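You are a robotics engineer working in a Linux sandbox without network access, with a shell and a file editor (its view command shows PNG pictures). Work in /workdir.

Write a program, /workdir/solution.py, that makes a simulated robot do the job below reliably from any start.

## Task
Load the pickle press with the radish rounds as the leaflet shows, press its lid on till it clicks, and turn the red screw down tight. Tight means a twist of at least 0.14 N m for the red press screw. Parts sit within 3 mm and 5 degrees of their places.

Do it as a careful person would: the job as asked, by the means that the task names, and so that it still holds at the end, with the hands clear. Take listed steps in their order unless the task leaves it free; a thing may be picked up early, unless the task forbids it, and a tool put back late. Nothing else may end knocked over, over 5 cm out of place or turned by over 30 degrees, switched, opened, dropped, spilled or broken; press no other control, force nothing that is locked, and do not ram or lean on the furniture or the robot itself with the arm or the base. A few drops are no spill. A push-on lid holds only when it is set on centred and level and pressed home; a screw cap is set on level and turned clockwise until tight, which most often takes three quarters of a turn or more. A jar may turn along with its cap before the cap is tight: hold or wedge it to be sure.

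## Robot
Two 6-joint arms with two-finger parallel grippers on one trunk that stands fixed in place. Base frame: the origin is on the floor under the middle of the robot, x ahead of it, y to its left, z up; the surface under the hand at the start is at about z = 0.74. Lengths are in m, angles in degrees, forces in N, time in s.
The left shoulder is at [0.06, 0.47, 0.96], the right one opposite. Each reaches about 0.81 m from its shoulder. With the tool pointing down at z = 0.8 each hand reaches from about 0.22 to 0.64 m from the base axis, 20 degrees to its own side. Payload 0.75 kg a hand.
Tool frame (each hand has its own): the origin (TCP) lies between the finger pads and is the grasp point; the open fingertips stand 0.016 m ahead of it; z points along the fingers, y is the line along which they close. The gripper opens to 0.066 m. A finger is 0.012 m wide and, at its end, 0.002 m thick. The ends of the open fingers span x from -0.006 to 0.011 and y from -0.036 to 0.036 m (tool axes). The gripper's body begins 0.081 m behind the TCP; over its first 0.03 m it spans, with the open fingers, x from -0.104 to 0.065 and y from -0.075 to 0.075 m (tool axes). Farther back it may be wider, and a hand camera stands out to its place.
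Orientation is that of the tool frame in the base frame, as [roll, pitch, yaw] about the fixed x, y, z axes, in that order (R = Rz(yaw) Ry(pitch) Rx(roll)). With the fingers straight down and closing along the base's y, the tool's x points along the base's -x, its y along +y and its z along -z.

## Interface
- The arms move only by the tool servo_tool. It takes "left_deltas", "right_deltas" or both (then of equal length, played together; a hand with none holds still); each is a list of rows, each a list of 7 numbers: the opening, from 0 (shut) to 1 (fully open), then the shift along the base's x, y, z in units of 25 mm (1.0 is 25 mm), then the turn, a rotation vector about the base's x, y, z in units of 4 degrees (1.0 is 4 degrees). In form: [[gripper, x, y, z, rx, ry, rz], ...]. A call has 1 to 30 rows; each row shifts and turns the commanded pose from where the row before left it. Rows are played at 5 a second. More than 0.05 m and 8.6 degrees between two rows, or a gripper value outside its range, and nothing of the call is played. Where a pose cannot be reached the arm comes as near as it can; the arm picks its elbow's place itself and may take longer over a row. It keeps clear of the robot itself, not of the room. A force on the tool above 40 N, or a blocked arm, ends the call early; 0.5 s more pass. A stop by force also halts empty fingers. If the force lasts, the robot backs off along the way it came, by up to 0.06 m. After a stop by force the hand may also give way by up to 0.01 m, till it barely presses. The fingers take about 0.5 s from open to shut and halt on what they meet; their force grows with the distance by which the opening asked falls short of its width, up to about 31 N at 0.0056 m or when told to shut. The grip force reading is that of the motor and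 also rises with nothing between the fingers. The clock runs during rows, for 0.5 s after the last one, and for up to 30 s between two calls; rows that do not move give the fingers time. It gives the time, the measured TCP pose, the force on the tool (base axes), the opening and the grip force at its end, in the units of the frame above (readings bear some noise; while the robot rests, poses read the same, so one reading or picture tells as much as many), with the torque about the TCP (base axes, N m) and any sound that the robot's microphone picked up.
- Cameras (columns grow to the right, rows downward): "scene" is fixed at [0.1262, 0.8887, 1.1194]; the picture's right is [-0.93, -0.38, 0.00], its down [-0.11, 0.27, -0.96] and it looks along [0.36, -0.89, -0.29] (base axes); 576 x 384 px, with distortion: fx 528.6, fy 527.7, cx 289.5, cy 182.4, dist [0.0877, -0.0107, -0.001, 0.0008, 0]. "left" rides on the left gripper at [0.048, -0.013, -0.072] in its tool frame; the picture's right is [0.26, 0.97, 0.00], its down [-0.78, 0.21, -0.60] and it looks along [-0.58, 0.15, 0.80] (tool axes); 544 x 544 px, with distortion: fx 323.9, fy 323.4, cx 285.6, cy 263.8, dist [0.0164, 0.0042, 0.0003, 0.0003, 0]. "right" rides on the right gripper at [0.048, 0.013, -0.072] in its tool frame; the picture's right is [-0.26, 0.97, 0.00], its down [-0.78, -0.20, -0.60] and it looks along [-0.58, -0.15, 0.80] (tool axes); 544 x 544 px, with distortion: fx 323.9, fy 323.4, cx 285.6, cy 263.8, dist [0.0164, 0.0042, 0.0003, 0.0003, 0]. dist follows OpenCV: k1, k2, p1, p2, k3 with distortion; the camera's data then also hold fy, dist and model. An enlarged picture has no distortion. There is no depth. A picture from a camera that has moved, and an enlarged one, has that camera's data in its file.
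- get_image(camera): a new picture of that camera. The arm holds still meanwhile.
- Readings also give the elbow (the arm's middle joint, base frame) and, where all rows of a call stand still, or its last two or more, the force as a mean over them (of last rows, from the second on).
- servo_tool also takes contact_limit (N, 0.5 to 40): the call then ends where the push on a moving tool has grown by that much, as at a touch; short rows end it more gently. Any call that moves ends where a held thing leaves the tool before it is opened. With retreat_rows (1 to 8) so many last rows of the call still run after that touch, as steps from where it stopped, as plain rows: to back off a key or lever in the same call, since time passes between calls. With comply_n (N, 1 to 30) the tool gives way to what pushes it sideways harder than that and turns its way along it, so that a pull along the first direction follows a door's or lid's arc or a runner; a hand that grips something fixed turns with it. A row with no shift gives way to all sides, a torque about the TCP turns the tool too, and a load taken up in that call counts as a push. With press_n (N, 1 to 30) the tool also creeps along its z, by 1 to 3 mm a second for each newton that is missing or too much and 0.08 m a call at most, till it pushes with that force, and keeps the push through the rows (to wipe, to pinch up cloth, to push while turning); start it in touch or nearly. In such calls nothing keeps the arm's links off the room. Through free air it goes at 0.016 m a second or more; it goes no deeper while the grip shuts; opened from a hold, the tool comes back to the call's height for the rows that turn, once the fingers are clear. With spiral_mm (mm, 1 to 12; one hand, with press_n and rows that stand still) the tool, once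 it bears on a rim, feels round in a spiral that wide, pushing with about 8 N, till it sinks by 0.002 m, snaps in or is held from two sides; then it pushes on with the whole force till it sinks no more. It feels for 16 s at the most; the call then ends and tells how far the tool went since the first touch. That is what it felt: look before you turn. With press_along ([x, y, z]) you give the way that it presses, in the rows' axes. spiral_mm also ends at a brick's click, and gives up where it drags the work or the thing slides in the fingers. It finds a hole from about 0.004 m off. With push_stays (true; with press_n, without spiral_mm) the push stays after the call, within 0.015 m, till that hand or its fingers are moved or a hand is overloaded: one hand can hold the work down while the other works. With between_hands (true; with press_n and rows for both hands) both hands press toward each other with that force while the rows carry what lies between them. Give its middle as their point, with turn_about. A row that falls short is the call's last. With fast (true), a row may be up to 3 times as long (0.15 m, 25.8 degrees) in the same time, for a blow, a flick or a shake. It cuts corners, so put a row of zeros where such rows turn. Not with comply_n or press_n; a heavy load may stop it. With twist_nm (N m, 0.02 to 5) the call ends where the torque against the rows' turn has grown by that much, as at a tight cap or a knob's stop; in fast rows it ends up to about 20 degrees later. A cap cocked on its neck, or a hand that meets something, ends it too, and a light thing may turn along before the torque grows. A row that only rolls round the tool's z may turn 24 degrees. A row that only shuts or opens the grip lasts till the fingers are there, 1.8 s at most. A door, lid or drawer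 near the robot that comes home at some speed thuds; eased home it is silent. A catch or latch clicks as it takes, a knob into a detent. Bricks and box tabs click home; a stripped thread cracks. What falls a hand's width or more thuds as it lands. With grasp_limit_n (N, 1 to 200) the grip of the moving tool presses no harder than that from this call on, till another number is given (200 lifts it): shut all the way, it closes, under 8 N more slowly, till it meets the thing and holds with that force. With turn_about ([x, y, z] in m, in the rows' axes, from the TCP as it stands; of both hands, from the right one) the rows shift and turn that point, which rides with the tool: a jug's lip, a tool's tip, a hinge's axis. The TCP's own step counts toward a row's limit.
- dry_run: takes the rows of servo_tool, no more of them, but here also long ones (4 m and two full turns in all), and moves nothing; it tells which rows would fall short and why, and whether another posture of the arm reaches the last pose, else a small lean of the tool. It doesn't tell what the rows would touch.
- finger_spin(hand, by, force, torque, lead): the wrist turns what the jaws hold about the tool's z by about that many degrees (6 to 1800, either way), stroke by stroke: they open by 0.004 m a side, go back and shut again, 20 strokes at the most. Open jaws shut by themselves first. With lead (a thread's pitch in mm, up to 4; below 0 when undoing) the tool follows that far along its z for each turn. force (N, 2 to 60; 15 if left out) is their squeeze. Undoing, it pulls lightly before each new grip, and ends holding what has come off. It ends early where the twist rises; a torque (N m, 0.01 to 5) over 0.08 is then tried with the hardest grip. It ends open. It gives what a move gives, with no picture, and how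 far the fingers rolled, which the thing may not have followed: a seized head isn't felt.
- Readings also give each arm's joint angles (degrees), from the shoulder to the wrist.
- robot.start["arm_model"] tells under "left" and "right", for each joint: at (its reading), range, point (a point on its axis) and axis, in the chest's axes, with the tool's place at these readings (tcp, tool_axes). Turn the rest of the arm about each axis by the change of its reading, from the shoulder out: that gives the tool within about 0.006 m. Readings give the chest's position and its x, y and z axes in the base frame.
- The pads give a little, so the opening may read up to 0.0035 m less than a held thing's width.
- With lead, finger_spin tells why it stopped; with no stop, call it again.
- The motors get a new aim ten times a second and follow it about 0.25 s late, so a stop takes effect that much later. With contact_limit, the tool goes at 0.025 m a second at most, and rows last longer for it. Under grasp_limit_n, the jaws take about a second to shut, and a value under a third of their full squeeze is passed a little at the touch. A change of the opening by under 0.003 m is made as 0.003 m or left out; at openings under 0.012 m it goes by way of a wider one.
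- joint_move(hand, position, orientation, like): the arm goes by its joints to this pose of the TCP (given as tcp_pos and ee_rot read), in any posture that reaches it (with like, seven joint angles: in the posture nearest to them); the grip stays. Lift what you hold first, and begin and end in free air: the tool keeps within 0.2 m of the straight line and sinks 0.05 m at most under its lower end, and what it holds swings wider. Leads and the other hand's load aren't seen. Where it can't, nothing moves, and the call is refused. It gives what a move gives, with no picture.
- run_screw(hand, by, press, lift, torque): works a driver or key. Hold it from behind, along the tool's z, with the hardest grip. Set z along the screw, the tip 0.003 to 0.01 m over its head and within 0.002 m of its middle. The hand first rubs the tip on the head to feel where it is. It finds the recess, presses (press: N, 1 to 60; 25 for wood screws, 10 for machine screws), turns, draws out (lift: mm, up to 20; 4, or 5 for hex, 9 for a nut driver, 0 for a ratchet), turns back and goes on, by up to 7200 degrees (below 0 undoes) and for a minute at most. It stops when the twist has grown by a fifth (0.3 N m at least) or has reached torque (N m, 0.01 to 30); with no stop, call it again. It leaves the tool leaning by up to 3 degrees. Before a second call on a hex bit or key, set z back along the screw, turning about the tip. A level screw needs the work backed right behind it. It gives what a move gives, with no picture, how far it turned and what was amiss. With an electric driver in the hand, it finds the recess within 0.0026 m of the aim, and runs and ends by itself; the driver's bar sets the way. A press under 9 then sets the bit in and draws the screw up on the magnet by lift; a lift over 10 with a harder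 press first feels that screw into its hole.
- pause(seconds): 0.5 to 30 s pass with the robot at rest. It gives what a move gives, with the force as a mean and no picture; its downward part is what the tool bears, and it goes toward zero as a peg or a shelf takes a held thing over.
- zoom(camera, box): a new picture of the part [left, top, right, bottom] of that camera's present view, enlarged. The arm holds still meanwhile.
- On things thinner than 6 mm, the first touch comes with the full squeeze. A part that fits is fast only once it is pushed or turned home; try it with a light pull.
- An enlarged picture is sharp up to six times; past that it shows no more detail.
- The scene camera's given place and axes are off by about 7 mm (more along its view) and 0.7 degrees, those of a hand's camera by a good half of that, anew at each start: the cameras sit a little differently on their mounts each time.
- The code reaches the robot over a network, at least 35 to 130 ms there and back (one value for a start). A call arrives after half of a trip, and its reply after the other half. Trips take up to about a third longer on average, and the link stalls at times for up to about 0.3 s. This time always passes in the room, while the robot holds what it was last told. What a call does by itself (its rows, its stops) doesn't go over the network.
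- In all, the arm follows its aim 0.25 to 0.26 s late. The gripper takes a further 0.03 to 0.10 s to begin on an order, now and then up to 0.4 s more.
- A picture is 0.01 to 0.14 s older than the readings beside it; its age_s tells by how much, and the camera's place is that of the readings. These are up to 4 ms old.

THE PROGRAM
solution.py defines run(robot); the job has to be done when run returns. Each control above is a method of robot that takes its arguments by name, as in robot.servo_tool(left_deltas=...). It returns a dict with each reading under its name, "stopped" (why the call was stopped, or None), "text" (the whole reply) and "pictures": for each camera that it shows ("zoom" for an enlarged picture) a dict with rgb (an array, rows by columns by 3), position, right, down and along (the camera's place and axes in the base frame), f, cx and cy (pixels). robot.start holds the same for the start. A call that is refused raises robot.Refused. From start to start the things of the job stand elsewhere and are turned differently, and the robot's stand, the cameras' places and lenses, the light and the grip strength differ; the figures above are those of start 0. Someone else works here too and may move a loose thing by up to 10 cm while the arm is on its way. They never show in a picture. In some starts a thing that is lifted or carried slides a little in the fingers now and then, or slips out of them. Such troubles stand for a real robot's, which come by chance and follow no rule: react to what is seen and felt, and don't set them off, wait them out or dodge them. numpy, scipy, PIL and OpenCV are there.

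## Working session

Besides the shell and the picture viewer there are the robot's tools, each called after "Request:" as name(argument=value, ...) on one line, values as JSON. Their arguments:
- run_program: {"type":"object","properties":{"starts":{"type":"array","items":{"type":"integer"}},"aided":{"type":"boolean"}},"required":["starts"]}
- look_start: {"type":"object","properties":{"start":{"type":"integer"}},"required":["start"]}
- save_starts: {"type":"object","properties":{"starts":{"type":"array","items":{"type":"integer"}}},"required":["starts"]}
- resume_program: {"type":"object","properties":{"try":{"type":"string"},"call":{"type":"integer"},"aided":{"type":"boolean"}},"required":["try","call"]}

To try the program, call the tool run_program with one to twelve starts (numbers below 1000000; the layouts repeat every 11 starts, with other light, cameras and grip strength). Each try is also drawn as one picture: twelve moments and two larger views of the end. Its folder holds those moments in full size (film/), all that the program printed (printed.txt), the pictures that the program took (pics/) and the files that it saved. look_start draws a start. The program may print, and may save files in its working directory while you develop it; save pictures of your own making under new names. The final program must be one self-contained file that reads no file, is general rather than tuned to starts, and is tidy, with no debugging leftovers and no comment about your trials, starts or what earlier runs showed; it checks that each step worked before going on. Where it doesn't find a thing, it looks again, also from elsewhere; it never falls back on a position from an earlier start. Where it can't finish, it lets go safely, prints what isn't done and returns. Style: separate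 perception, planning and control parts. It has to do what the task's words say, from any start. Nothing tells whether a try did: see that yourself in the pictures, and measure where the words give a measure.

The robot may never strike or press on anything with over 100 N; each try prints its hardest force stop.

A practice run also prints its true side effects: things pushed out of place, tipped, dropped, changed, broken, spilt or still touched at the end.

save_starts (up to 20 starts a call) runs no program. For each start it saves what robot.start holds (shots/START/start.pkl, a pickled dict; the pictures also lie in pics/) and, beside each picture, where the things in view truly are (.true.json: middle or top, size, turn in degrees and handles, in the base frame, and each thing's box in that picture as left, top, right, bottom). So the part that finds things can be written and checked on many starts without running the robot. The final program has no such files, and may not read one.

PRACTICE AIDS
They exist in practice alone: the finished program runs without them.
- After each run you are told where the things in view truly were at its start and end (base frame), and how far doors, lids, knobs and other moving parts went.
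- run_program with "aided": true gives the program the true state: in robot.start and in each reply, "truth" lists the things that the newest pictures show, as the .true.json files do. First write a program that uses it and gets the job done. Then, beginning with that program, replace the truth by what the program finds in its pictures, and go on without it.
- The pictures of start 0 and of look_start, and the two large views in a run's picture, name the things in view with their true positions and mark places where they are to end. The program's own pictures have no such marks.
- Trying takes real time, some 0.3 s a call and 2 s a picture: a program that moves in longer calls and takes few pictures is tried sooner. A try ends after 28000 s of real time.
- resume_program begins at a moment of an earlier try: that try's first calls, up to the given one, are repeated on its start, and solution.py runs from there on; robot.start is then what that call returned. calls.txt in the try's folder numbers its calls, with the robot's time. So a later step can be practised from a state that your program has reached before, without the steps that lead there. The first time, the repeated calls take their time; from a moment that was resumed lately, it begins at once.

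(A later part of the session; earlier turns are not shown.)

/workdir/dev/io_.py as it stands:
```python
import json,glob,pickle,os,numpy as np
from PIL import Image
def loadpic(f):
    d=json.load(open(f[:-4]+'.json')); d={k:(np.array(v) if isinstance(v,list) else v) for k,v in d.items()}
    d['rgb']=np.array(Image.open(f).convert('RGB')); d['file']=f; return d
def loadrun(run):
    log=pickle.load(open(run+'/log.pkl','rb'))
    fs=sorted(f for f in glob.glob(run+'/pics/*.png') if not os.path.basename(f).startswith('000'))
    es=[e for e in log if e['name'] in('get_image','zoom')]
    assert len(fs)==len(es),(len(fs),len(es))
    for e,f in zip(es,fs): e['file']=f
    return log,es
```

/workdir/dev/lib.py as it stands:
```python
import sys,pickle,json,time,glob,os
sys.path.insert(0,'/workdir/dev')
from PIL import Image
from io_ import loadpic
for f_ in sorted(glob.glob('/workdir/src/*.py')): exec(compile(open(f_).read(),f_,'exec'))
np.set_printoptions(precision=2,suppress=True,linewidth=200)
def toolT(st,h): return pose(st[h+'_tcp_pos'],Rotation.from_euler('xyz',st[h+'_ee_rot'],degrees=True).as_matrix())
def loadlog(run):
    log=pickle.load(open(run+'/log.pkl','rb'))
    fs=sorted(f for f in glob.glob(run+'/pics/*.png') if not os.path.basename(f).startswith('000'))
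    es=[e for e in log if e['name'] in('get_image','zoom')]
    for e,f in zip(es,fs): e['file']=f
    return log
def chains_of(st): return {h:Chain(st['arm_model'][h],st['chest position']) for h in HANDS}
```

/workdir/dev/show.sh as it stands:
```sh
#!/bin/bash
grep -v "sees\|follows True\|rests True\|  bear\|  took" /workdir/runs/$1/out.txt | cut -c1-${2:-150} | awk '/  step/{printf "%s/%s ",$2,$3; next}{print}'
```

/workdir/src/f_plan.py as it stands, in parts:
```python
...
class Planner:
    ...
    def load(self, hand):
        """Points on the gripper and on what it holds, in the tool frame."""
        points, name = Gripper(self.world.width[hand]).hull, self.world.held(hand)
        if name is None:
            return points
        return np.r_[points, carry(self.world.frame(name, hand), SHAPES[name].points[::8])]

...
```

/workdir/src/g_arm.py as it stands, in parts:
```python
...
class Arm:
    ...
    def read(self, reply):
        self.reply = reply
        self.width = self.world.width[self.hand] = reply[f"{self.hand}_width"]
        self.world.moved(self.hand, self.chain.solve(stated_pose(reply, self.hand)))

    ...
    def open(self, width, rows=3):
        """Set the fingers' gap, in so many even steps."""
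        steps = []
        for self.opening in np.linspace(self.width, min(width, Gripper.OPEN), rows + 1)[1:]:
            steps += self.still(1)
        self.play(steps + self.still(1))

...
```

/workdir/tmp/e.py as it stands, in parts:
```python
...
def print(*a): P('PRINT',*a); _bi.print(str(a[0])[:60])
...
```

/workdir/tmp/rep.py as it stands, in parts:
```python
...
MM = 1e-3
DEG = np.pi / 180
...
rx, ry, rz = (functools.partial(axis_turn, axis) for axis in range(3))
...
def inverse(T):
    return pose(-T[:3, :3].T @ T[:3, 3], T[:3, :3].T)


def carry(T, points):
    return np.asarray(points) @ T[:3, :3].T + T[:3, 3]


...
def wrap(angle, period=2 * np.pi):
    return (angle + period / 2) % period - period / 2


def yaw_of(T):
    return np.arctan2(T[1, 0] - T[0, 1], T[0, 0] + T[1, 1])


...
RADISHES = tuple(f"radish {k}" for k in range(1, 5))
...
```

Request:
run_program(starts=[151,152,153,154,155,156,157,158,159,160,161], aided=true)

```text
start 151: the program ran to its end; ended at 1218 s after 606 calls; force stops 0; side effects: none; picture: runs/040_start151/film.png
truly, at the start (base frame, m): pickle press tub middle [0.461, 0.049, 0.773], turned -90.0 degrees; drain rack middle [0.295, 0.044, 0.753], turned -83.0 degrees; pressure plate middle [0.313, 0.212, 0.751], turned -91.0 degrees; radish round middle [0.288, -0.072, 0.759], turned 30.0 degrees; radish round middle [0.462, -0.094, 0.759], turned 118.0 degrees; radish round middle [0.631, 0.167, 0.751], turned 95.0 degrees; radish round middle [0.551, -0.09, 0.759], turned -164.0 degrees; pickle press lid middle [0.445, 0.214, 0.757], turned -92.0 degrees; red press screw middle [0.634, 0.083, 0.761], turned -145.0 degrees; steel tea infuser middle [0.283, -0.18, 0.762], turned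 -90.0 degrees; tea ball middle [0.353, -0.18, 0.751], turned -90.0 degrees; blue guest cup middle [0.423, -0.18, 0.773], turned -90.0 degrees; radish dish middle [0.423, -0.072, 0.744], turned -95.0 degrees; wooden saucer middle [0.523, -0.18, 0.746], turned -90.0 degrees; screw holder middle [0.565, 0.12, 0.755], turned -90.0 degrees; pink napkin middle [0.367, -0.38, 0.746], its own corners [[0.253, -0.289, 0.744], [0.266, -0.533, 0.753], [0.369, -0.306, 0.745], [0.502, -0.274, 0.744]], 66% lying open
truly, at the end (base frame, m): pickle press tub middle [0.456, 0.046, 0.773], turned -90.0 degrees; drain rack middle [0.457, 0.044, 0.756], turned -90.0 degrees; pressure plate middle [0.455, 0.044, 0.783], turned -90.0 degrees; radish round middle [0.428, 0.017, 0.761], turned -1.0 degrees; radish round middle [0.485, 0.017, 0.761], turned 144.0 degrees; pickle press lid middle [0.456, 0.046, 0.816], turned -90.0 degrees; red press screw middle [0.456, 0.046, 0.823], turned 106.0 degrees; pink napkin middle [0.367, -0.38, 0.746], its own corners [[0.253, -0.289, 0.744], [0.266, -0.533, 0.753], [0.369, -0.306, 0.745], [0.502, -0.274, 0.744]], 66% lying open; steel tea infuser middle [0.283, -0.18, 0.762], turned -90.0 degrees; tea ball middle [0.353, -0.18, 0.751], turned -90.0 degrees; blue guest cup middle [0.423, -0.18, 0.773], turned -90.0 degrees; wooden saucer middle [0.523, -0.18, 0.746], turned -90.0 degrees
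The press is loaded, its lid has clicked and the screw is ti

start 152: the program ran to its end; ended at 1318 s after 665 calls; force stops 0; side effects: none; picture: runs/040_start152/film.png
truly, at the start (base frame, m): pickle press tub middle [0.454, 0.149, 0.773], turned -90.0 degrees; drain rack middle [0.305, 0.178, 0.753], turned -85.0 degrees; pressure plate middle [0.294, 0.315, 0.751], turned -96.0 degrees; radish round middle [0.308, 0.049, 0.759], turned 173.0 degrees; radish round middle [0.382, -0.003, 0.756], turned 103.0 degrees; radish round middle [0.626, 0.146, 0.751], turned -80.0 degrees; radish round middle [0.602, 0.052, 0.751], turned -97.0 degrees; pickle press lid middle [0.448, 0.297, 0.757], turned -94.0 degrees; red press screw middle [0.506, 0.034, 0.769], turned 161.0 degrees; steel tea infuser middle [0.283, -0.08, 0.762], turned -90.0 degrees; tea ball middle [0.353, -0.08, 0.751], turned -90.0 degrees; blue guest cup middle [0.423, -0.08, 0.773], turned -90.0 degrees; radish dish middle [0.401, 0.032, 0.744], turned -92.0 degrees; wooden saucer middle [0.523, -0.08, 0.746], turned -90.0 degrees; pink napkin middle [0.367, -0.28, 0.746], its own corners [[0.253, -0.189, 0.744], [0.266, -0.433, 0.753], [0.369, -0.206, 0.745], [0.502, -0.174, 0.744]], 66% lying open; screw holder middle [0.565, 0.22, 0.755], turned -90.0 degrees
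truly, at the end (base frame, m): pickle press tub middle [0.466, 0.156, 0.773], turned -92.0 degrees; drain rack middle [0.465, 0.156, 0.756], turned -92.0 degrees; pressure plate middle [0.467, 0.157, 0.783], turned 88.0 degrees; radish round middle [0.492, 0.127, 0.761], turned 158.0 degrees; radish round middle [0.437, 0.131, 0.761], turned -172.0 degrees; pickle press lid middle [0.466, 0.156, 0.816], turned -92.0 degrees; red press screw middle [0.466, 0.156, 0.823], turned -3.0 degrees; pink napkin middle [0.367, -0.28, 0.746], its own corners [[0.253, -0.189, 0.744], [0.266, -0.433, 0.753], [0.369, -0.206, 0.745], [0.502, -0.174, 0.744]], 66% lying open; steel tea infuser middle [0.283, -0.08, 0.762], turned -90.0 degrees; tea ball middle [0.353, -0.08, 0.751], turned -90.0 degrees; screw holder middle [0.565, 0.22, 0.755], turned -90.0 degrees; blue guest cup middle [0.423, -0.08, 0.773], turned -90.0 degrees
the plate slipped out of the fingers; trying again
The press is loaded, its lid has clicked and the screw is ti

start 153: the program ran to its end; ended at 1407 s after 703 calls; force stops 0; side effects: none; picture: runs/040_start153/film.png
truly, at the start (base frame, m): pickle press tub middle [0.453, 0.095, 0.773], turned -90.0 degrees; drain rack middle [0.303, 0.104, 0.753], turned -92.0 degrees; pressure plate middle [0.285, 0.246, 0.751], turned 162.0 degrees; radish round middle [0.287, -0.057, 0.758], turned 60.0 degrees; radish round middle [0.361, -0.025, 0.759], turned -90.0 degrees; radish round middle [0.614, 0.081, 0.751], turned -164.0 degrees; radish round middle [0.545, -0.036, 0.755], turned 153.0 degrees; pickle press lid middle [0.454, 0.246, 0.757], turned -85.0 degrees; red press screw middle [0.595, 0.273, 0.761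], turned 59.0 degrees; steel tea infuser middle [0.283, -0.13, 0.762], turned -90.0 degrees; radish dish middle [0.395, -0.025, 0.744], turned -90.0 degrees; tea ball middle [0.353, -0.13, 0.751], turned -90.0 degrees; blue guest cup middle [0.423, -0.13, 0.773], turned -90.0 degrees; wooden saucer middle [0.523, -0.13, 0.746], turned -90.0 degrees; pink napkin middle [0.367, -0.33, 0.746], its own corners [[0.253, -0.239, 0.744], [0.266, -0.483, 0.753], [0.369, -0.256, 0.745], [0.502, -0.224, 0.744]], 66% lying open; blue cup lid middle [0.62, -0.16, 0.755], turned -90.0 degrees
truly, at the end (base frame, m): pickle press tub middle [0.458, 0.097, 0.773], turned -92.0 degrees; drain rack middle [0.459, 0.098, 0.756], turned -92.0 degrees; pressure plate middle [0.459, 0.098, 0.783], turned -2.0 degrees; radish round middle [0.432, 0.128, 0.761], turned -89.0 degrees; radish round middle [0.488, 0.126, 0.761], turned -113.0 degrees; radish round middle [0.43, 0.073, 0.761], turned -104.0 degrees; pickle press lid middle [0.458, 0.097, 0.816], turned -93.0 degrees; red press screw middle [0.458, 0.097, 0.823], turned -17.0 degrees; pink napkin middle [0.367, -0.33, 0.746], its own corners [[0.253, -0.239, 0.744], [0.266, -0.483, 0.753], [0.369, -0.256, 0.745], [0.502, -0.224, 0.744]], 66% lying open; steel tea infuser middle [0.283, -0.13, 0.762], turned -90.0 degrees; tea ball middle [0.353, -0.13, 0.751], turned -90.0 degrees; blue guest cup middle [0.423, -0.13, 0.773], turned -90.0 degrees
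the plate is not where it was; trying again
The press is loaded, its lid has clicked and the screw is ti

start 154: the program ran to its end; ended at 1516 s after 773 calls; force stops 0; side effects: none; picture: runs/040_start154/film.png
truly, at the start (base frame, m): pickle press tub middle [0.442, 0.082, 0.773], turned -90.0 degrees; drain rack middle [0.31, 0.095, 0.753], turned -88.0 degrees; pressure plate middle [0.314, 0.222, 0.751], turned -88.0 degrees; radish round middle [0.35, -0.068, 0.755], turned -105.0 degrees; radish round middle [0.576, 0.023, 0.751], turned 79.0 degrees; radish round middle [0.408, -0.05, 0.759], turned -90.0 degrees; radish round middle [0.58, -0.048, 0.751], turned 79.0 degrees; pickle press lid middle [0.455, 0.261, 0.757], turned -86.0 degrees; red press screw middle [0.598, 0.239, 0.761], turned 84.0 degrees; steel tea infuser middle [0.283, -0.13, 0.762], turned -90.0 degrees; tea ball middle [0.353, -0.13, 0.751], turned -90.0 degrees; radish dish middle [0.395, -0.025, 0.744], turned -90.0 degrees; blue guest cup middle [0.423, -0.13, 0.773], turned -90.0 degrees; screw holder middle [0.565, 0.17, 0.755], turned -90.0 degrees; wooden saucer middle [0.523, -0.13, 0.746], turned -90.0 degrees; pink napkin middle [0.367, -0.33, 0.746], its own corners [[0.253, -0.239, 0.744], [0.266, -0.483, 0.753], [0.369, -0.256, 0.745], [0.502, -0.224, 0.744]], 66% lying open
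truly, at the end (base frame, m): pickle press tub middle [0.426, 0.081, 0.773], turned -91.0 degrees; drain rack middle [0.427, 0.08, 0.756], turned -91.0 degrees; pressure plate middle [0.427, 0.08, 0.783], turned 179.0 degrees; radish round middle [0.455, 0.108, 0.761], turned 161.0 degrees; radish round middle [0.399, 0.108, 0.761], turned -21.0 degrees; pickle press lid middle [0.426, 0.081, 0.816], turned 178.0 degrees; red press screw middle [0.426, 0.081, 0.823], turned -2.0 degrees; pink napkin middle [0.367, -0.33, 0.746], its own corners [[0.253, -0.239, 0.744], [0.266, -0.483, 0.753], [0.369, -0.256, 0.745], [0.502, -0.224, 0.744]], 66% lying open; steel tea infuser middle [0.283, -0.13, 0.762], turned -90.0 degrees; tea ball middle [0.353, -0.13, 0.751], turned -90.0 degrees; blue guest cup middle [0.423, -0.13, 0.773], turned -90.0 degrees
the radish 4 is not where it was; trying again
The press is loaded, its lid has clicked and the screw is ti

start 155: the program ran to its end; ended at 1571 s after 790 calls; force stops 0; side effects: none; picture: runs/040_start155/film.png
truly, at the start (base frame, m): pickle press tub middle [0.446, -0.045, 0.773], turned -94.0 degrees; drain rack middle [0.291, -0.037, 0.753], turned -94.0 degrees; pressure plate middle [0.29, 0.115, 0.751], turned -91.0 degrees; radish round middle [0.269, -0.178, 0.757], turned -29.0 degrees; radish round middle [0.377, -0.164, 0.759], turned -92.0 degrees; radish round middle [0.479, -0.181, 0.759], turned 114.0 degrees; radish round middle [0.56, -0.192, 0.755], turned -51.0 degrees; pickle press lid middle [0.45, 0.114, 0.757], turned -79.0 degrees; red press screw middle [0.609, -0.101, 0.761], turned 30.0 degrees; steel tea infuser middle [0.283, -0.28, 0.762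], turned -90.0 degrees; blue guest cup middle [0.423, -0.28, 0.773], turned -90.0 degrees; tea ball middle [0.353, -0.28, 0.751], turned -90.0 degrees; radish dish middle [0.412, -0.165, 0.744], turned -92.0 degrees; wooden saucer middle [0.523, -0.28, 0.746], turned -90.0 degrees; screw holder middle [0.565, 0.02, 0.755], turned -90.0 degrees; pink napkin middle [0.367, -0.48, 0.746], its own corners [[0.253, -0.389, 0.744], [0.267, -0.633, 0.753], [0.369, -0.406, 0.745], [0.502, -0.374, 0.744]], 66% lying open
truly, at the end (base frame, m): pickle press tub middle [0.445, -0.027, 0.773], turned -97.0 degrees; drain rack middle [0.446, -0.027, 0.756], turned -97.0 degrees; pressure plate middle [0.445, -0.028, 0.783], turned -97.0 degrees; radish round middle [0.471, -0.06, 0.761], turned 123.0 degrees; radish round middle [0.414, -0.052, 0.761], turned 148.0 degrees; pickle press lid middle [0.445, -0.027, 0.816], turned -7.0 degrees; red press screw middle [0.445, -0.027, 0.823], turned -82.0 degrees; steel tea infuser middle [0.283, -0.28, 0.762], turned -90.0 degrees; pink napkin middle [0.367, -0.48, 0.746], its own corners [[0.253, -0.389, 0.744], [0.267, -0.633, 0.753], [0.369, -0.406, 0.745], [0.502, -0.374, 0.744]], 66% lying open; tea ball middle [0.353, -0.28, 0.751], turned -90.0 degrees; blue guest cup middle [0.423, -0.28, 0.773], turned -90.0 degrees; wooden saucer middle [0.523, -0.28, 0.746], turned -90.0 degrees; radish dish middle [0.412, -0.165, 0.744], turned -92.0 degrees
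the plate is not where it was; trying again
The press is loaded, its lid has clicked and the screw is ti

start 156: the program ran to its end; ended at 1249 s after 614 calls; force stops 0; side effects: none; picture: runs/040_start156/film.png
truly, at the start (base frame, m): pickle press tub middle [0.454, -0.045, 0.773], turned -84.0 degrees; drain rack middle [0.29, -0.053, 0.753], turned -90.0 degrees; pressure plate middle [0.303, 0.091, 0.751], turned 165.0 degrees; radish round middle [0.288, -0.162, 0.759], turned -91.0 degrees; radish round middle [0.358, -0.181, 0.759], turned -21.0 degrees; radish round middle [0.426, -0.164, 0.759], turned -91.0 degrees; radish round middle [0.606, -0.183, 0.751], turned 175.0 degrees; pickle press lid middle [0.458, 0.105, 0.757], turned -96.0 degrees; red press screw middle [0.611, -0.1, 0.761], turned -22.0 degrees; blue guest cup middle [0.423, -0.28, 0.773], turned -90.0 degrees; steel tea infuser middle [0.283, -0.28, 0.762], turned -90.0 degrees; tea ball middle [0.353, -0.28, 0.751], turned -90.0 degrees; radish dish middle [0.392, -0.164, 0.744], turned -91.0 degrees; wooden saucer middle [0.523, -0.28, 0.746], turned -90.0 degrees; screw holder middle [0.565, 0.02, 0.755], turned -90.0 degrees; pink napkin middle [0.367, -0.48, 0.746], its own corners [[0.253, -0.389, 0.744], [0.267, -0.633, 0.753], [0.369, -0.406, 0.745], [0.502, -0.374, 0.744]], 66% lying open
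truly, at the end (base frame, m): pickle press tub middle [0.447, -0.059, 0.773], turned -85.0 degrees; drain rack middle [0.448, -0.058, 0.756], turned -85.0 degrees; pressure plate middle [0.448, -0.06, 0.783], turned 94.0 degrees; radish round middle [0.418, -0.033, 0.761], turned -87.0 degrees; radish round middle [0.474, -0.029, 0.761], turned -167.0 degrees; pickle press lid middle [0.447, -0.059, 0.816], turned -175.0 degrees; red press screw middle [0.447, -0.059, 0.823], turned 50.0 degrees; steel tea infuser middle [0.283, -0.28, 0.762], turned -90.0 degrees; pink napkin middle [0.367, -0.48, 0.746], its own corners [[0.253, -0.389, 0.744], [0.267, -0.633, 0.753], [0.369, -0.406, 0.745], [0.502, -0.374, 0.744]], 66% lying open; tea ball middle [0.353, -0.28, 0.751], turned -90.0 degrees; blue guest cup middle [0.423, -0.28, 0.773], turned -90.0 degrees; radish dish middle [0.392, -0.164, 0.744], turned -91.0 degrees; wooden saucer middle [0.523, -0.28, 0.746], turned -90.0 degrees; blue cup lid middle [0.62, -0.31, 0.755], turned -90.0 degrees
The press is loaded, its lid has clicked and the screw is ti

start 157: the program ran to its end; ended at 1308 s after 627 calls; force stops 0; side effects: none; picture: runs/040_start157/film.png
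truly, at the start (base frame, m): pickle press tub middle [0.449, 0.043, 0.773], turned -88.0 degrees; drain rack middle [0.298, 0.035, 0.753], turned -81.0 degrees; pressure plate middle [0.304, 0.199, 0.751], turned 167.0 degrees; radish round middle [0.273, -0.114, 0.757], turned 139.0 degrees; radish round middle [0.367, -0.078, 0.759], turned -88.0 degrees; radish round middle [0.529, -0.056, 0.759], turned 107.0 degrees; radish round middle [0.608, 0.203, 0.751], turned -8.0 degrees; pickle press lid middle [0.453, 0.193, 0.757], turned -90.0 degrees; red press screw middle [0.638, 0.069, 0.761], turned -177.0 degrees; radish dish middle [0.401, -0.077, 0.744], turned -88.0 degrees; steel tea infuser middle [0.283, -0.18, 0.762], turned -90.0 degrees; blue guest cup middle [0.423, -0.18, 0.773], turned -90.0 degrees; tea ball middle [0.353, -0.18, 0.751], turned -90.0 degrees; wooden saucer middle [0.523, -0.18, 0.746], turned -90.0 degrees; screw holder middle [0.565, 0.12, 0.755], turned -90.0 degrees; blue cup lid middle [0.62, -0.21, 0.755], turned -90.0 degrees
truly, at the end (base frame, m): pickle press tub middle [0.437, 0.051, 0.773], turned -88.0 degrees; drain rack middle [0.438, 0.05, 0.756], turned -88.0 degrees; pressure plate middle [0.438, 0.05, 0.783], turned 93.0 degrees; radish round middle [0.467, 0.024, 0.761], turned -76.0 degrees; pickle press lid middle [0.437, 0.051, 0.816], turned -88.0 degrees; red press screw middle [0.437, 0.051, 0.823], turned 47.0 degrees; pink napkin middle [0.367, -0.38, 0.746], its own corners [[0.253, -0.289, 0.744], [0.266, -0.533, 0.753], [0.369, -0.306, 0.745], [0.502, -0.274, 0.744]], 66% lying open; steel tea infuser middle [0.283, -0.18, 0.762], turned -90.0 degrees; tea ball middle [0.353, -0.18, 0.751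], turned -90.0 degrees; blue guest cup middle [0.423, -0.18, 0.773], turned -90.0 degrees; wooden saucer middle [0.523, -0.18, 0.746], turned -90.0 degrees; radish dish middle [0.401, -0.077, 0.744], turned -88.0 degrees
the rack is not where it was; trying again
the plate slipped out of the fingers; trying again
The press is loaded, its lid has clicked and the screw is ti

start 158: the program ran to its end; ended at 1254 s after 632 calls; force stops 0; side effects: none; picture: runs/040_start158/film.png
truly, at the start (base frame, m): pickle press tub middle [0.453, -0.055, 0.773], turned -90.0 degrees; drain rack middle [0.314, -0.051, 0.753], turned -95.0 degrees; pressure plate middle [0.401, 0.082, 0.751], turned -4.0 degrees; radish round middle [0.281, -0.158, 0.759], turned -94.0 degrees; radish round middle [0.35, -0.162, 0.759], turned -94.0 degrees; radish round middle [0.465, -0.19, 0.759], turned -97.0 degrees; radish round middle [0.613, -0.119, 0.751], turned 125.0 degrees; pickle press lid middle [0.593, 0.125, 0.757], turned 176.0 degrees; red press screw middle [0.622, -0.21, 0.761], turned -108.0 degrees; blue guest cup middle [0.423, -0.28, 0.773], turned -90.0 degrees; steel tea infuser middle [0.283, -0.28, 0.762], turned -90.0 degrees; tea ball middle [0.353, -0.28, 0.751], turned -90.0 degrees; radish dish middle [0.384, -0.164, 0.744], turned -94.0 degrees; wooden saucer middle [0.523, -0.28, 0.746], turned -90.0 degrees; screw holder middle [0.565, 0.02, 0.755], turned -90.0 degrees; pink napkin middle [0.367, -0.48, 0.746], its own corners [[0.253, -0.389, 0.744], [0.266, -0.633, 0.753], [0.369, -0.406, 0.745], [0.502, -0.374, 0.744]], 66% lying open
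truly, at the end (base frame, m): pickle press tub middle [0.449, -0.058, 0.773], turned -94.0 degrees; drain rack middle [0.45, -0.057, 0.756], turned -94.0 degrees; pressure plate middle [0.449, -0.057, 0.783], turned -4.0 degrees; radish round middle [0.424, -0.028, 0.761], turned -98.0 degrees; radish round middle [0.479, -0.033, 0.761], turned 165.0 degrees; pickle press lid middle [0.449, -0.058, 0.816], turned 176.0 degrees; red press screw middle [0.449, -0.058, 0.823], turned 42.0 degrees; steel tea infuser middle [0.283, -0.28, 0.762], turned -90.0 degrees; pink napkin middle [0.367, -0.48, 0.746], its own corners [[0.253, -0.389, 0.744], [0.266, -0.633, 0.753], [0.369, -0.406, 0.745], [0.502, -0.374, 0.744]], 66% lying open; tea ball middle [0.353, -0.28, 0.751], turned -90.0 degrees; blue guest cup middle [0.423, -0.28, 0.773], turned -90.0 degrees; radish dish middle [0.384, -0.164, 0.744], turned -94.0 degrees; wooden saucer middle [0.523, -0.28, 0.746], turned -90.0 degrees; blue cup lid middle [0.62, -0.31, 0.755], turned -90.0 degrees
The press is loaded, its lid has clicked and the screw is ti

start 159: the program ran to its end; ended at 1247 s after 593 calls; force stops 0; side effects: none; picture: runs/040_start159/film.png
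truly, at the start (base frame, m): pickle press tub middle [0.453, -0.055, 0.773], turned -90.0 degrees; drain rack middle [0.312, -0.057, 0.753], turned -80.0 degrees; pressure plate middle [0.297, 0.082, 0.751], turned -99.0 degrees; radish round middle [0.317, -0.179, 0.759], turned 179.0 degrees; radish round middle [0.383, -0.182, 0.759], turned -9.0 degrees; radish round middle [0.56, -0.09, 0.751], turned 122.0 degrees; radish round middle [0.582, -0.16, 0.751], turned 82.0 degrees; pickle press lid middle [0.442, 0.088, 0.757], turned -92.0 degrees; red press screw middle [0.558, -0.029, 0.761], turned -121.0 degrees; blue guest cup middle [0.423, -0.28, 0.773], turned -90.0 degrees; steel tea infuser middle [0.283, -0.28, 0.762], turned -90.0 degrees; tea ball middle [0.353, -0.28, 0.751], turned -90.0 degrees; radish dish middle [0.378, -0.178, 0.744], turned -84.0 degrees; wooden saucer middle [0.523, -0.28, 0.746], turned -90.0 degrees; screw holder middle [0.565, 0.02, 0.755], turned -90.0 degrees; pink napkin middle [0.367, -0.48, 0.746], its own corners [[0.253, -0.389, 0.744], [0.266, -0.633, 0.753], [0.369, -0.406, 0.745], [0.502, -0.374, 0.744]], 66% lying open
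truly, at the end (base frame, m): pickle press tub middle [0.454, -0.061, 0.773], turned -92.0 degrees; drain rack middle [0.454, -0.062, 0.756], turned -92.0 degrees; pressure plate middle [0.453, -0.062, 0.783], turned -2.0 degrees; radish round middle [0.424, -0.088, 0.761], turned 55.0 degrees; radish round middle [0.481, -0.091, 0.761], turned -22.0 degrees; pickle press lid middle [0.454, -0.061, 0.816], turned 178.0 degrees; red press screw middle [0.454, -0.061, 0.823], turned -121.0 degrees; steel tea infuser middle [0.283, -0.28, 0.762], turned -90.0 degrees; pink napkin middle [0.367, -0.48, 0.746], its own corners [[0.253, -0.389, 0.744], [0.266, -0.633, 0.753], [0.369, -0.406, 0.745], [0.502, -0.374, 0.744]], 66% lying open; tea ball middle [0.353, -0.28, 0.751], turned -90.0 degrees; blue guest cup middle [0.423, -0.28, 0.773], turned -90.0 degrees; radish dish middle [0.378, -0.178, 0.744], turned -84.0 degrees; wooden saucer middle [0.523, -0.28, 0.746], turned -90.0 degrees; blue cup lid middle [0.62, -0.31, 0.755], turned -90.0 degrees
The press is loaded, its lid has clicked and the screw is ti

start 160: the program ran to its end; ended at 1404 s after 695 calls; force stops 0; side effects: none; picture: runs/040_start160/film.png
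truly, at the start (base frame, m): pickle press tub middle [0.44, -0.047, 0.773], turned -91.0 degrees; drain rack middle [0.29, -0.039, 0.753], turned -90.0 degrees; pressure plate middle [0.313, 0.108, 0.751], turned -88.0 degrees; radish round middle [0.3, -0.215, 0.758], turned -3.0 degrees; radish round middle [0.354, -0.146, 0.757], turned 4.0 degrees; radish round middle [0.614, -0.054, 0.751], turned 176.0 degrees; radish round middle [0.606, -0.171, 0.751], turned -25.0 degrees; pickle press lid middle [0.453, 0.113, 0.757], turned -87.0 degrees; red press screw middle [0.423, -0.169, 0.769], turned -101.0 degrees; blue guest cup middle [0.423, -0.28, 0.773], turned -90.0 degrees; steel tea infuser middle [0.283, -0.28, 0.762], turned -90.0 degrees; tea ball middle [0.353, -0.28, 0.751], turned -90.0 degrees; radish dish middle [0.39, -0.177, 0.744], turned -86.0 degrees; screw holder middle [0.565, 0.02, 0.755], turned -90.0 degrees; wooden saucer middle [0.523, -0.28, 0.746], turned -90.0 degrees; pink napkin middle [0.367, -0.48, 0.746], its own corners [[0.253, -0.389, 0.744], [0.267, -0.633, 0.753], [0.369, -0.406, 0.745], [0.502, -0.374, 0.744]], 66% lying open
truly, at the end (base frame, m): pickle press tub middle [0.435, -0.059, 0.773], turned -91.0 degrees; drain rack middle [0.436, -0.059, 0.756], turned -91.0 degrees; pressure plate middle [0.436, -0.058, 0.783], turned -91.0 degrees; radish round middle [0.408, -0.029, 0.761], turned -105.0 degrees; radish round middle [0.405, -0.087, 0.761], turned -92.0 degrees; pickle press lid middle [0.435, -0.059, 0.816], turned 179.0 degrees; red press screw middle [0.435, -0.059, 0.823], turned 179.0 degrees; steel tea infuser middle [0.283, -0.28, 0.762], turned -90.0 degrees; pink napkin middle [0.367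, -0.48, 0.746], its own corners [[0.253, -0.389, 0.744], [0.267, -0.633, 0.753], [0.369, -0.406, 0.745], [0.502, -0.374, 0.744]], 66% lying open; tea ball middle [0.353, -0.28, 0.751], turned -90.0 degrees; blue guest cup middle [0.423, -0.28, 0.773], turned -90.0 degrees; radish dish middle [0.39, -0.177, 0.744], turned -86.0 degrees; wooden saucer middle [0.523, -0.28, 0.746], turned -90.0 degrees; blue cup lid middle [0.62, -0.31, 0.755], turned -90.0 degrees
The press is loaded, its lid has clicked and the screw is ti

start 161: the program ran to its end; ended at 1425 s after 713 calls; force stops 0; side effects: none; picture: runs/040_start161/film.png
truly, at the start (base frame, m): pickle press tub middle [0.49, -0.1, 0.773], turned -6.0 degrees; drain rack middle [0.349, -0.101, 0.753], turned 11.0 degrees; pressure plate middle [0.37, 0.044, 0.751], turned -92.0 degrees; radish round middle [0.352, -0.22, 0.759], turned -94.0 degrees; radish round middle [0.421, -0.225, 0.759], turned -94.0 degrees; radish round middle [0.676, -0.217, 0.751], turned 157.0 degrees; radish round middle [0.558, -0.22, 0.759], turned -1.0 degrees; pickle press lid middle [0.5, 0.053, 0.757], turned -89.0 degrees; red press screw middle [0.645, -0.137, 0.761], turned -4.0 degrees; steel tea infuser middle [0.333, -0.33, 0.762], turned -90.0 degrees; tea ball middle [0.403, -0.33, 0.751], turned -90.0 degrees; blue guest cup middle [0.473, -0.33, 0.773], turned -90.0 degrees; radish dish middle [0.455, -0.228, 0.744], turned -94.0 degrees; screw holder middle [0.615, -0.03, 0.755], turned -90.0 degrees; pink napkin middle [0.417, -0.53, 0.746], its own corners [[0.303, -0.439, 0.744], [0.316, -0.683, 0.753], [0.419, -0.456, 0.745], [0.552, -0.424, 0.744]], 66% lying open;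 wooden saucer middle [0.573, -0.33, 0.746], turned -90.0 degrees
truly, at the end (base frame, m): pickle press tub middle [0.491, -0.096, 0.773], turned -6.0 degrees; drain rack middle [0.49, -0.095, 0.756], turned -5.0 degrees; pressure plate middle [0.492, -0.094, 0.783], turned 174.0 degrees; radish round middle [0.515, -0.126, 0.761], turned 27.0 degrees; radish round middle [0.461, -0.12, 0.761], turned -89.0 degrees; pickle press lid middle [0.491, -0.096, 0.816], turned -6.0 degrees; red press screw middle [0.491, -0.096, 0.823], turned 55.0 degrees; steel tea infuser middle [0.333, -0.33, 0.762], turned -90.0 degrees; tea ball middle [0.403, -0.33, 0.751], turned -90.0 degrees; pink napkin middle [0.417, -0.53, 0.746], its own corners [[0.303, -0.439, 0.744], [0.316, -0.683, 0.753], [0.419, -0.456, 0.745], [0.552, -0.424, 0.744]], 66% lying open; blue guest cup middle [0.473, -0.33, 0.773], turned -90.0 degrees; radish dish middle [0.455, -0.228, 0.744], turned -94.0 degrees; wooden saucer middle [0.573, -0.33, 0.746], turned -90.0 degrees
the plate is not where it was; trying again
The press is loaded, its lid has clicked and the screw is ti
```

```bash
cd /workdir && export OMP_NUM_THREADS=1; python3 dev/var.py runs/040_start* | tail -2; cat > dev/fin.py <<'E'
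# usage: fin.py runs...  dithered true radish misses (aided): early and late in the tightening; from tub and from rack
exec(open('/workdir/dev/lib.py').read())
import re
for run in sys.argv[1:]:
    log=pickle.load(open(run+'/log.pkl','rb')); out=open(run+'/out.txt').read()
    m=re.findall(r'MARK tighten screw call (\d+)',out)
    if not m: print(run,'no tightening'); continue
    a=int(m[0]); rows=[]
    for e in log[a:]:
        tr=lambda n:[t for t in e.get('truth',[]) if t['name']==n]
        if not tr('pickle press tub'): continue
        t=tr('pickle press tub')[0]; c=np.array(t['centre']); y0=t['yaw'] if not rows else y0; R=rz((wrap(y0,90)+t['yaw']-y0)*DEG)[:2,:2]; row=np.full((5,2),np.nan)
        for r in tr('radish round'):
            p=(np.array(r['centre'])-c)[:2]@R/MM; row[int((p>0)@[1,2])]=p-28*np.sign(p)
        for r in tr('drain rack'): row[4]=(np.array(r['centre'])-c)[:2]@R/MM
        rows.append(row)
    rows=np.array(rows); A,B=np.nanmean(rows[:45],0),np.nanmean(rows[-55:],0)
    n=lambda v:np.linalg.norm(v,axis=-1)
    print(run[-3:],'early',np.round(n(A[:4]),1),'late',np.round(n(B[:4]),1),'from rack',np.round(n(B[:4]-B[4]),1),'shift',np.round((B-A)[:4].mean(0),1),'rack',np.round(A[4],1),np.round(B[4],1),'drags',out.count('DRAG'))
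E
python3 dev/fin.py runs/040_start* 2>/dev/null; grep -c "follows False" runs/040_start*/out.txt | tr '\n' ' '; grep -c "rests False" runs/040_start*/out.txt | sed 's/.*://' | tr '\n' ' '
```

```text
2 22 rms 0.59
1 22 rms 0.54
151 early [1.4 1.3 2.3 2.6] late [1.1 1.4 3.1 2.9] from rack [1.3 0.7 1.9 1.3] shift [ 0.3 -0.2] rack [ 1.  -1.1] [ 1.  -1.3] drags 1
152 early [1.4 0.7 0.6 1.2] late [1.7 0.8 1.1 1.5] from rack [1.9 0.6 0.2 0.8] shift [-0.3 -0. ] rack [-0.5 -0.1] [-0.9 -0.2] drags 2
153 early [0.8 0.9 1.4 0. ] late [0.6 0.8 1.  0.4] from rack [0.2 1.6 0.9 0.4] shift [0.1 0.1] rack [ 0.8 -0.1] [ 0.7 -0.1] drags 2
154 early [1.  1.1 1.4 0.4] late [1.1 0.9 1.2 0.2] from rack [1.  2.  0.7 1.2] shift [0.2 0.2] rack [ 1.  -0.4] [ 1.  -0.8] drags 4
155 early [0.7 1.5 0.7 1.3] late [0.4 2.1 1.4 0.6] from rack [1.2 1.5 0.8 0.6] shift [ 0.4 -1.3] rack [0.4 1.2] [1.  0.1] drags 8
156 early [2.  1.4 0.3 0.8] late [2.  1.6 0.6 1. ] from rack [1.5 1.1 0.5 0.9] shift [0.4 0. ] rack [0.5 0.2] [1.  0.4] drags 1
157 early [1.9 1.4 1.8 0.9] late [2.  1.2 1.6 0.5] from rack [1.2 0.6 0.7 0.5] shift [-0.2  0.1] rack [ 1.1 -0.7] [ 0.8 -0.5] drags 1
158 early [0.8 0.9 0.9 0.6] late [0.7 1.5 0.8 0.5] from rack [0.9 0.4 0.9 1.3] shift [0.3 0.3] rack [1.2 0.4] [0.9 0.9] drags 1
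159 early [0.4 0.4 0.4 1. ] late [0.5 0.4 0.7 0.8] from rack [0.8 0.3 0.6 0.4] shift [-0.  -0.1] rack [-0.2 -0.5] [-0.2 -0.6] drags 0
160 early [0.9 1.5 1.9 0.5] late [1.  1.1 1.9 0.1] from rack [2.1 0.4 1.5 1.1] shift [-0.3  0.4] rack [ 1.1 -0.2] [1.  0.1] drags 4
161 early [0.7 0.6 0.7 0.6] late [0.9 0.8 1.2 0.3] from rack [1.3 0.2 1.  0.8] shift [-0.1 -0. ] rack [-0.8  0.4] [-0.6  0.1] drags 5
runs/040_start151/out.txt:0 runs/040_start152/out.txt:0 runs/040_start153/out.txt:0 runs/040_start154/out.txt:0 runs/040_start155/out.txt:0 runs/040_start156/out.txt:0 runs/040_start157/out.txt:1 runs/040_start158/out.txt:0 runs/040_start159/out.txt:0 runs/040_start160/out.txt:0 runs/040_start161/out.txt:0 0 0 0 0 0 0 0 1 0 0 0 
```

```bash
cd /workdir && export OMP_NUM_THREADS=1; cat > dev/fin2.py <<'E'
exec(open('/workdir/dev/fin.py').read().replace("    print(run[-3:],'early'","""    b=max(int(x) for x in re.findall(r'\\[(\\d+)\\] TAKE plate',out)); e=[e for e in log[:b+1] if 'est' in e][-1]['est']; T=e['tub'][0]; R=rz(wrap(yaw_of(T)-y0*DEG,np.pi/2)+wrap(y0,90)*DEG)[:2,:2]; E=np.zeros((5,2))
    for k in RADISHES: p=(e[k][0]-T)[:2,3]@R/MM; E[int((p>0)@[1,2])]=p-28*np.sign(p)
    E[4]=(e['rack'][0]-T)[:2,3]@R/MM; D=A-E; print(run[-3:],'est',np.round(n(E[:4]),1),'true-est mean',np.round(D[:4].mean(0),1),'rest',np.round(n(D[:4]-D[:4].mean(0)),1),'rack',np.round(D[4],1)); continue
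    print(run[-3:],'early'"""))
E
python3 dev/fin2.py runs/040_start* 2>/dev/null; bash dev/show.sh 040_start155 120 | grep -E "DRAG|inspect \{'radish .': True\}|MARK|VARI" | sed 's/array//; s/inspect//' | cut -c1-70 | head -40
```

```text
151 est [1.  1.7 2.  2.7] true-est mean [-0.9 -0.6] rest [0.5 0.3 0.6 0.5] rack [-0.1 -0.2]
152 est [1.3 0.5 0.7 0.8] true-est mean [-1.  -0.1] rest [0.6 0.1 0.2 0.2] rack [-0.7  0. ]
153 est [0.7 0.7 0.7 0.4] true-est mean [ 0. -0.] rest [0.7 0.4 0.6 0.4] rack [ 0.6 -0.1]
154 est [1.7 0.6 1.3 0.5] true-est mean [-0.6  0. ] rest [0.9 0.1 0.4 0.6] rack [-0.1  0.5]
155 est [0.6 1.8 1.  1.5] true-est mean [-0.4 -0. ] rest [0.2 0.2 0.2 0.3] rack [0.  0.7]
156 est [2.5 2.  1.9 1.5] true-est mean [-1.1 -0.7] rest [0.7 0.3 0.5 0.2] rack [-0.8 -1. ]
157 est [2.1 0.9 2.1 0.5] true-est mean [0.2 0.1] rest [0.4 0.3 0.4 0.4] rack [-0.1 -0.2]
158 est [1.7 1.4 1.5 0.8] true-est mean [-0.8 -0.2] rest [0.5 0.4 0.2 0.1] rack [ 0.2 -0.6]
159 est [0.6 0.7 0.7 1.2] true-est mean [-0.5  0.1] rest [0.6 0.4 0.8 0.4] rack [0.1 0.5]
160 est [0.3 1.8 2.2 0.6] true-est mean [-0.5 -0.2] rest [0.2 0.1 0.1 0.2] rack [-0.  -0.7]
161 est [1.7 1.  0.4 1.5] true-est mean [-1.1 -0.4] rest [0.3 0.4 0.3 0.3] rack [-1.1 -0.1]
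MARK insert rack call 17
MARK lay_round radish 2 call 44
[67]    {'radish 2': True} [([-26.5, -25.7,  10.5,   0.9,  -1.4,  -0. 
[67] DRAG radish 2
[83]    {'radish 2': True} [([-28.6, -28.4,  10.3,   1.1,  -1.5,  -0. 
MARK lay_round radish 1 call 83
[104]    {'radish 1': True} [([ 31.4, -26.2,  10.4,   0.8,  -1.1,   0.
[104] DRAG radish 1
[122]    {'radish 1': True} [([ 30.3, -27.8,  10.4,   0.9,  -0.6,  -0.
[122] DRAG radish 1
[140]    {'radish 1': True} [([ 30.2, -27.6,  10.4,   0.9,  -0.5,  -0.
[140] DRAG radish 1
[158]    {'radish 1': True} [([ 29.7, -27.8,  10.4,   0.8,  -0.4,  -0.
MARK lay_round radish 4 call 158
[178]    {'radish 4': True} [([28.4, 28.8, 10.3,  0.4, -0.5,  0. ])]
MARK lay_round radish 3 call 178
[197]    {'radish 3': True} [([-26.1,  29.2,  10.4,   1. ,  -0.8,   0.
[197] DRAG radish 3
[214]    {'radish 3': True} [([-26.9,  28.9,  10.4,   0.7,  -0.9,   0.
MARK _loop plate call 214
[214] VARIANT 2
[225] VARIANT 2
[267] VARIANT 1
[310] VARIANT 1
[363] VARIANT 2
MARK lay_round radish 1 call 380
[383]    {'radish 1': True} [([ 29.9, -29. ,  10.3,   0.6,  -0.5,   0.
[383] DRAG radish 1
[405]    {'radish 1': True} [([ 30.1, -27.7,  10.4,   0.6,  -0.5,   0.
[405] DRAG radish 1
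[425]    {'radish 1': True} [([ 29.7, -27.9,  10.4,   0.6,  -0.4,   0.
MARK lay_round radish 2 call 425
[428]    {'radish 2': True} [([-29.4, -29.4,  10.5,   0.6,  -1.3,  -0.
[428] DRAG radish 2
[442]    {'radish 2': True} [([-28.1, -27.4,  10.5,   0.5,  -1.3,  -0.
MARK lay_out screw call 476
MARK insert lid call 476
MARK press_lid lid call 503
MARK stand_screw screw call 511
MARK tighten screw call 572
```

```bash
cd /workdir && export OMP_NUM_THREADS=1; cat > dev/drags.py <<'E'
exec(open('/workdir/dev/lib.py').read())
import re
for run in sys.argv[1:]:
    log=pickle.load(open(run+'/log.pkl','rb')); out=open(run+'/out.txt').read()
    for a,name in re.findall(r'\[(\d+)\] DRAG (radish \d)',out):
        a=int(a); b=min(int(x) for x in re.findall(r'\[(\d+)\]   inspect',out) if int(x)>a); s=[]; hand=None
        for e in log[a:b+1]:
            if hand is None and 'est' not in e and e['name']=='servo_tool': hand=[k[0] for k in e['args'] if k.endswith('deltas')][0]
            if 'est' not in e: continue
            E=e['est']; T=E['tub'][0]; p=carry(inverse(T),E[name][0][:3,3])[:2]; r=carry(inverse(T),E['rack'][0][:3,3])[:2]
            m=((p-28*MM*np.sign(p)-0.7*r)/MM); q=np.sign(p)
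            s.append('%d:%.1f,%.1f%s'%(e['n']-a,*(m*q),{True:'',False:'!',None:'?'}[e['seen'].get(name,True)]))
        print(run[-3:],a,hand,(T[:2,:2]@q).round().astype(int),' '.join(s))
E
python3 dev/drags.py runs/040_start*
```

```text
151 68 l [ 1 -1] 0:1.3,0.8 2:1.2,0.9 6:1.4,1.2 8:0.7,0.5 12:0.6,-0.1 13:0.6,-0.1
152 72 l [1 1] 0:1.5,-1.9 2:1.3,-2.2 6:3.2,-3.9 12:0.3,0.1 16:0.1,0.7 17:0.1,0.7
152 164 l [-1  1] 0:-1.1,-1.6 2:-1.2,-1.8 6:-1.4,-1.9 15:-0.4,1.3 19:-0.3,1.4 22:-0.8,0.6 27:-0.5,0.5 28:-0.5,0.5
153 81 l [-1 -1] 0:-0.8,1.4 2:-0.7,1.0 6:-2.1,2.3 12:0.2,1.0 18:0.3,0.2 22:-0.0,0.5 23:-0.0,0.5
153 134 l [ 1 -1] 0:0.1,-2.6 2:0.5,-2.7 6:0.2,-3.1 13:0.0,-2.1 20:-0.1,0.2 24:-0.7,0.0 25:-0.7,0.0
154 91 l [-1 -1] 0:1.7,3.0 2:1.8,2.8 6:2.4,2.1 15:-1.4,1.1 18:-0.7,-0.1 22:-0.9,-0.2 23:-0.9,-0.2
154 141 l [1 1] 0:1.6,-2.8 2:2.0,-2.7 4:2.0,-2.7 8:2.5,-3.0 16:-0.1,0.4 21:-0.1,0.3 22:-0.0,0.3
154 197 l [ 1 -1] 0:-1.2,1.0 2:-1.2,1.1 4:-1.2,1.2 8:-1.1,0.9 12:-1.1,0.4 15:-1.7,-0.1 18:-1.1,0.0 26:-1.8,-0.6 27:-1.9,-0.6
154 224 l [ 1 -1] 0:-1.9,-0.6 2:-1.8,-0.5 4:-1.8,-0.5 8:-1.0,-0.0 10:-1.0,-0.0 12:-0.9,0.0 21:-0.3,0.6 26:-1.3,0.1 27:-1.3,0.1
155 67 r [-1 -1] 0:-1.1,-1.9 2:-1.1,-1.9 6:-1.2,-1.9 11:0.4,0.1 15:0.9,0.8 16:0.9,0.8
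155 104 r [ 1 -1] 0:3.1,-1.5 2:2.9,-1.5 6:3.2,-1.6 8:2.1,-0.1 10:2.0,-0.1 12:1.9,0.1 17:1.8,0.2 18:2.0,0.2
155 122 r [ 1 -1] 0:2.0,0.2 2:1.9,0.2 6:2.1,-0.0 8:1.9,-0.1 10:2.0,-0.1 12:1.9,-0.1 17:1.8,-0.0 18:1.9,-0.0
155 140 r [ 1 -1] 0:1.9,-0.0 2:1.9,0.0 6:1.7,0.2 8:1.6,0.1 10:1.6,0.1 12:1.4,0.1 17:1.4,0.2 18:1.4,0.2
155 197 r [-1  1] 0:-1.6,0.9 2:-1.6,0.8 6:-2.6,1.9 12:-0.5,0.3 16:-0.8,0.4 17:-0.8,0.5
155 383 r [ 1 -1] 0:1.6,1.3 2:1.5,1.3 6:0.5,1.7 9:1.4,0.3 14:2.1,-0.8 16:1.9,-0.6 21:1.8,0.1 22:1.9,0.1
155 405 r [ 1 -1] 0:1.9,0.1 2:1.7,0.0 6:1.0,1.0 8:1.3,0.5 11:1.0,0.4 13:1.0,0.3 19:1.4,0.3 20:1.4,0.3
155 428 r [-1 -1] 0:1.6,1.8 2:1.6,1.8 6:0.8,0.8 9:0.2,0.2 13:0.4,-0.2 14:0.4,-0.2
156 105 r [ 1 -1] 0:0.4,-1.5 2:0.2,-1.6 6:-0.0,-1.3 15:-0.0,2.1 17:0.0,1.9 19:-0.1,1.9 26:0.6,1.1 27:0.7,1.1
157 105 l [1 1] 0:-0.1,-1.5 2:-0.3,-1.6 6:0.1,-1.9 9:-0.8,-0.4 13:-0.9,0.1 14:-0.8,0.1
158 80 r [1 1] 0:1.6,2.0 2:1.5,2.0 6:1.2,1.7 12:-0.1,-0.6 16:-0.1,-1.1 17:-0.0,-1.1
160 73 r [ 1 -1] 0:1.6,-1.6 2:1.7,-1.6 6:2.3,-1.8 9:0.3,0.5 13:0.6,-0.2 14:0.6,-0.3
160 109 r [1 1] 0:0.2,2.7 2:0.1,2.8 4:0.2,2.8 8:1.0,3.1 14:0.2,0.4 19:-0.0,0.3 20:-0.0,0.3
160 167 r [-1 -1] 0:-0.2,-1.9 2:-0.2,-1.7 6:0.4,-1.2 15:1.5,1.0 21:2.1,-0.7 30:3.4,-0.4 42:3.1,0.4 43:3.1,0.3
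160 210 r [-1 -1] 0:3.1,0.3 2:3.3,0.4 6:4.2,1.5 15:1.6,1.6 18:0.9,0.1 24:0.8,0.3 28:1.0,0.2 29:1.0,0.2
161 92 r [-1  1] 0:-2.1,0.9 2:-2.0,0.8 6:-1.7,0.8 15:-0.2,-0.4 19:-0.7,-0.3 20:-0.8,-0.2
161 135 r [-1 -1] 0:-3.2,-0.4 2:-2.9,-0.4 6:-2.3,-0.2 11:-1.8,0.3 13:-1.8,0.2 15:-1.7,0.1 20:-2.4,0.3 21:-2.4,0.3
161 156 r [-1 -1] 0:-2.4,0.3 2:-2.2,0.3 6:-1.1,0.3 8:-1.1,0.3 11:-1.4,0.3 13:-1.6,0.1 18:-1.6,0.8 19:-1.7,0.8
161 201 r [-1 -1] 0:-1.8,0.9 2:-1.6,0.9 6:-2.9,-0.2 15:-1.3,-0.5 17:-1.3,-0.6 19:-1.3,-0.6 24:-1.7,-0.2 25:-1.8,-0.2
161 226 r [-1 -1] 0:-1.8,-0.2 2:-1.5,-0.2 6:-1.5,-0.6 10:-1.1,-0.0 13:-1.0,0.1 16:-0.8,0.1 20:-1.3,-0.1 21:-1.4,-0.1
```

```bash
cd /workdir && export OMP_NUM_THREADS=1; cat > tmp/d1.py <<'E'
exec(open('/workdir/dev/lib.py').read())
log=pickle.load(open(sys.argv[1]+'/log.pkl','rb')); q=np.array(eval(sys.argv[4])); h=sys.argv[5]
for e in log[int(sys.argv[2]):int(sys.argv[3])]:
    tr=lambda n:[t for t in e.get('truth',[]) if t['name']==n]
    if not tr('pickle press tub'): continue
    c=np.array(tr('pickle press tub')[0]['centre'])*1000; r=min((np.array(t['centre'])*1000 for t in tr('radish round')),key=lambda p:np.linalg.norm(p[:2]-c[:2]-28*q))
    print(e['n'],e['name'][:5],'tub',c[:2],'rack',(np.array(tr('drain rack')[0]['centre'])*1000)[:2],'rad',r[:2],np.round(np.array(e.get(h+'_tcp_pos',[0]))*1000,1),e.get(h+'_force'))
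E
python3 tmp/d1.py runs/040_start155 124 156 '[1,-1]' right
```

```text
124 get_i tub [445. -46.] rack [445. -45.] rad [473. -76.] [0] None
125 servo tub [445. -46.] rack [445. -45.] rad [473. -76.] [469.9 -71.9 791.4] [3.5, 4.8, -1.5]
126 servo tub [445. -46.] rack [445. -45.] rad [473. -76.] [470.  -72.  788.4] [-6.0, -8.2, 0.9]
127 servo tub [445. -46.] rack [445. -45.] rad [473. -75.] [470.3 -71.8 788.3] [1.4, 1.3, 2.9]
128 get_i tub [445. -46.] rack [445. -45.] rad [473. -75.] [0] None
129 servo tub [445. -46.] rack [445. -45.] rad [473. -75.] [470.1 -72.  788.1] [9.9, 11.4, 3.8]
130 get_i tub [445. -46.] rack [445. -45.] rad [473. -75.] [0] None
131 servo tub [445. -46.] rack [445. -45.] rad [473. -75.] [470.1 -71.9 788.2] [1.3, 1.3, 2.4]
132 get_i tub [445. -46.] rack [445. -45.] rad [473. -75.] [0] None
133 servo tub [445. -46.] rack [445. -45.] rad [473. -75.] [470.  -71.9 788.2] [1.8, 2.4, 3.0]
134 get_i tub [445. -46.] rack [445. -45.] rad [473. -75.] [0] None
135 servo tub [445. -46.] rack [445. -45.] rad [473. -75.] [470.  -71.8 788.1] [0.4, 0.6, 3.1]
136 servo tub [445. -46.] rack [445. -45.] rad [473. -76.] [469.7 -72.1 788.6] [-5.1, -6.2, 0.0]
137 servo tub [445. -46.] rack [445. -45.] rad [473. -76.] [469.3 -71.6 837.3] [6.3, 7.2, -0.2]
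138 servo tub [445. -46.] rack [445. -45.] rad [473. -76.] [419.1 -68.3 900.1] [5.5, 4.4, 0.5]
139 get_i tub [445. -46.] rack [445. -45.] rad [473. -76.] [0] None
140 get_i tub [445. -46.] rack [445. -45.] rad [473. -76.] [0] None
141 servo tub [445. -46.] rack [445. -45.] rad [473. -76.] [469.9 -72.7 836.5] [-2.1, -1.8, -0.2]
142 get_i tub [445. -46.] rack [445. -45.] rad [473. -76.] [0] None
143 servo tub [445. -46.] rack [445. -45.] rad [473. -76.] [470.2 -72.6 790.9] [4.5, 4.2, -1.2]
144 servo tub [445. -46.] rack [445. -45.] rad [473. -75.] [470.7 -71.8 788.3] [9.1, 11.2, 0.1]
145 servo tub [445. -46.] rack [445. -45.] rad [473. -76.] [470.7 -71.9 788.5] [-0.2, 0.1, 1.9]
146 get_i tub [445. -46.] rack [445. -45.] rad [473. -76.] [0] None
147 servo tub [445. -46.] rack [445. -45.] rad [473. -75.] [470.7 -71.9 788.3] [2.8, 3.3, 4.2]
148 get_i tub [445. -46.] rack [445. -45.] rad [473. -75.] [0] None
149 servo tub [445. -46.] rack [445. -45.] rad [473. -75.] [470.7 -71.8 788.3] [-4.1, -5.4, 3.4]
150 get_i tub [445. -46.] rack [445. -45.] rad [473. -75.] [0] None
151 servo tub [445. -46.] rack [445. -45.] rad [472. -75.] [470.6 -71.8 788.3] [-4.0, -4.0, 2.0]
152 get_i tub [445. -46.] rack [445. -45.] rad [472. -75.] [0] None
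153 servo tub [445. -46.] rack [445. -45.] rad [472. -75.] [470.6 -71.8 788.3] [-3.4, -3.1, 3.5]
154 servo tub [445. -46.] rack [445. -45.] rad [472. -76.] [469.9 -71.8 789.3] [-7.3, -8.6, 0.3]
155 servo tub [445. -46.] rack [445. -45.] rad [472. -76.] [468.6 -72.  838.9] [0.7, 0.0, -2.0]
```

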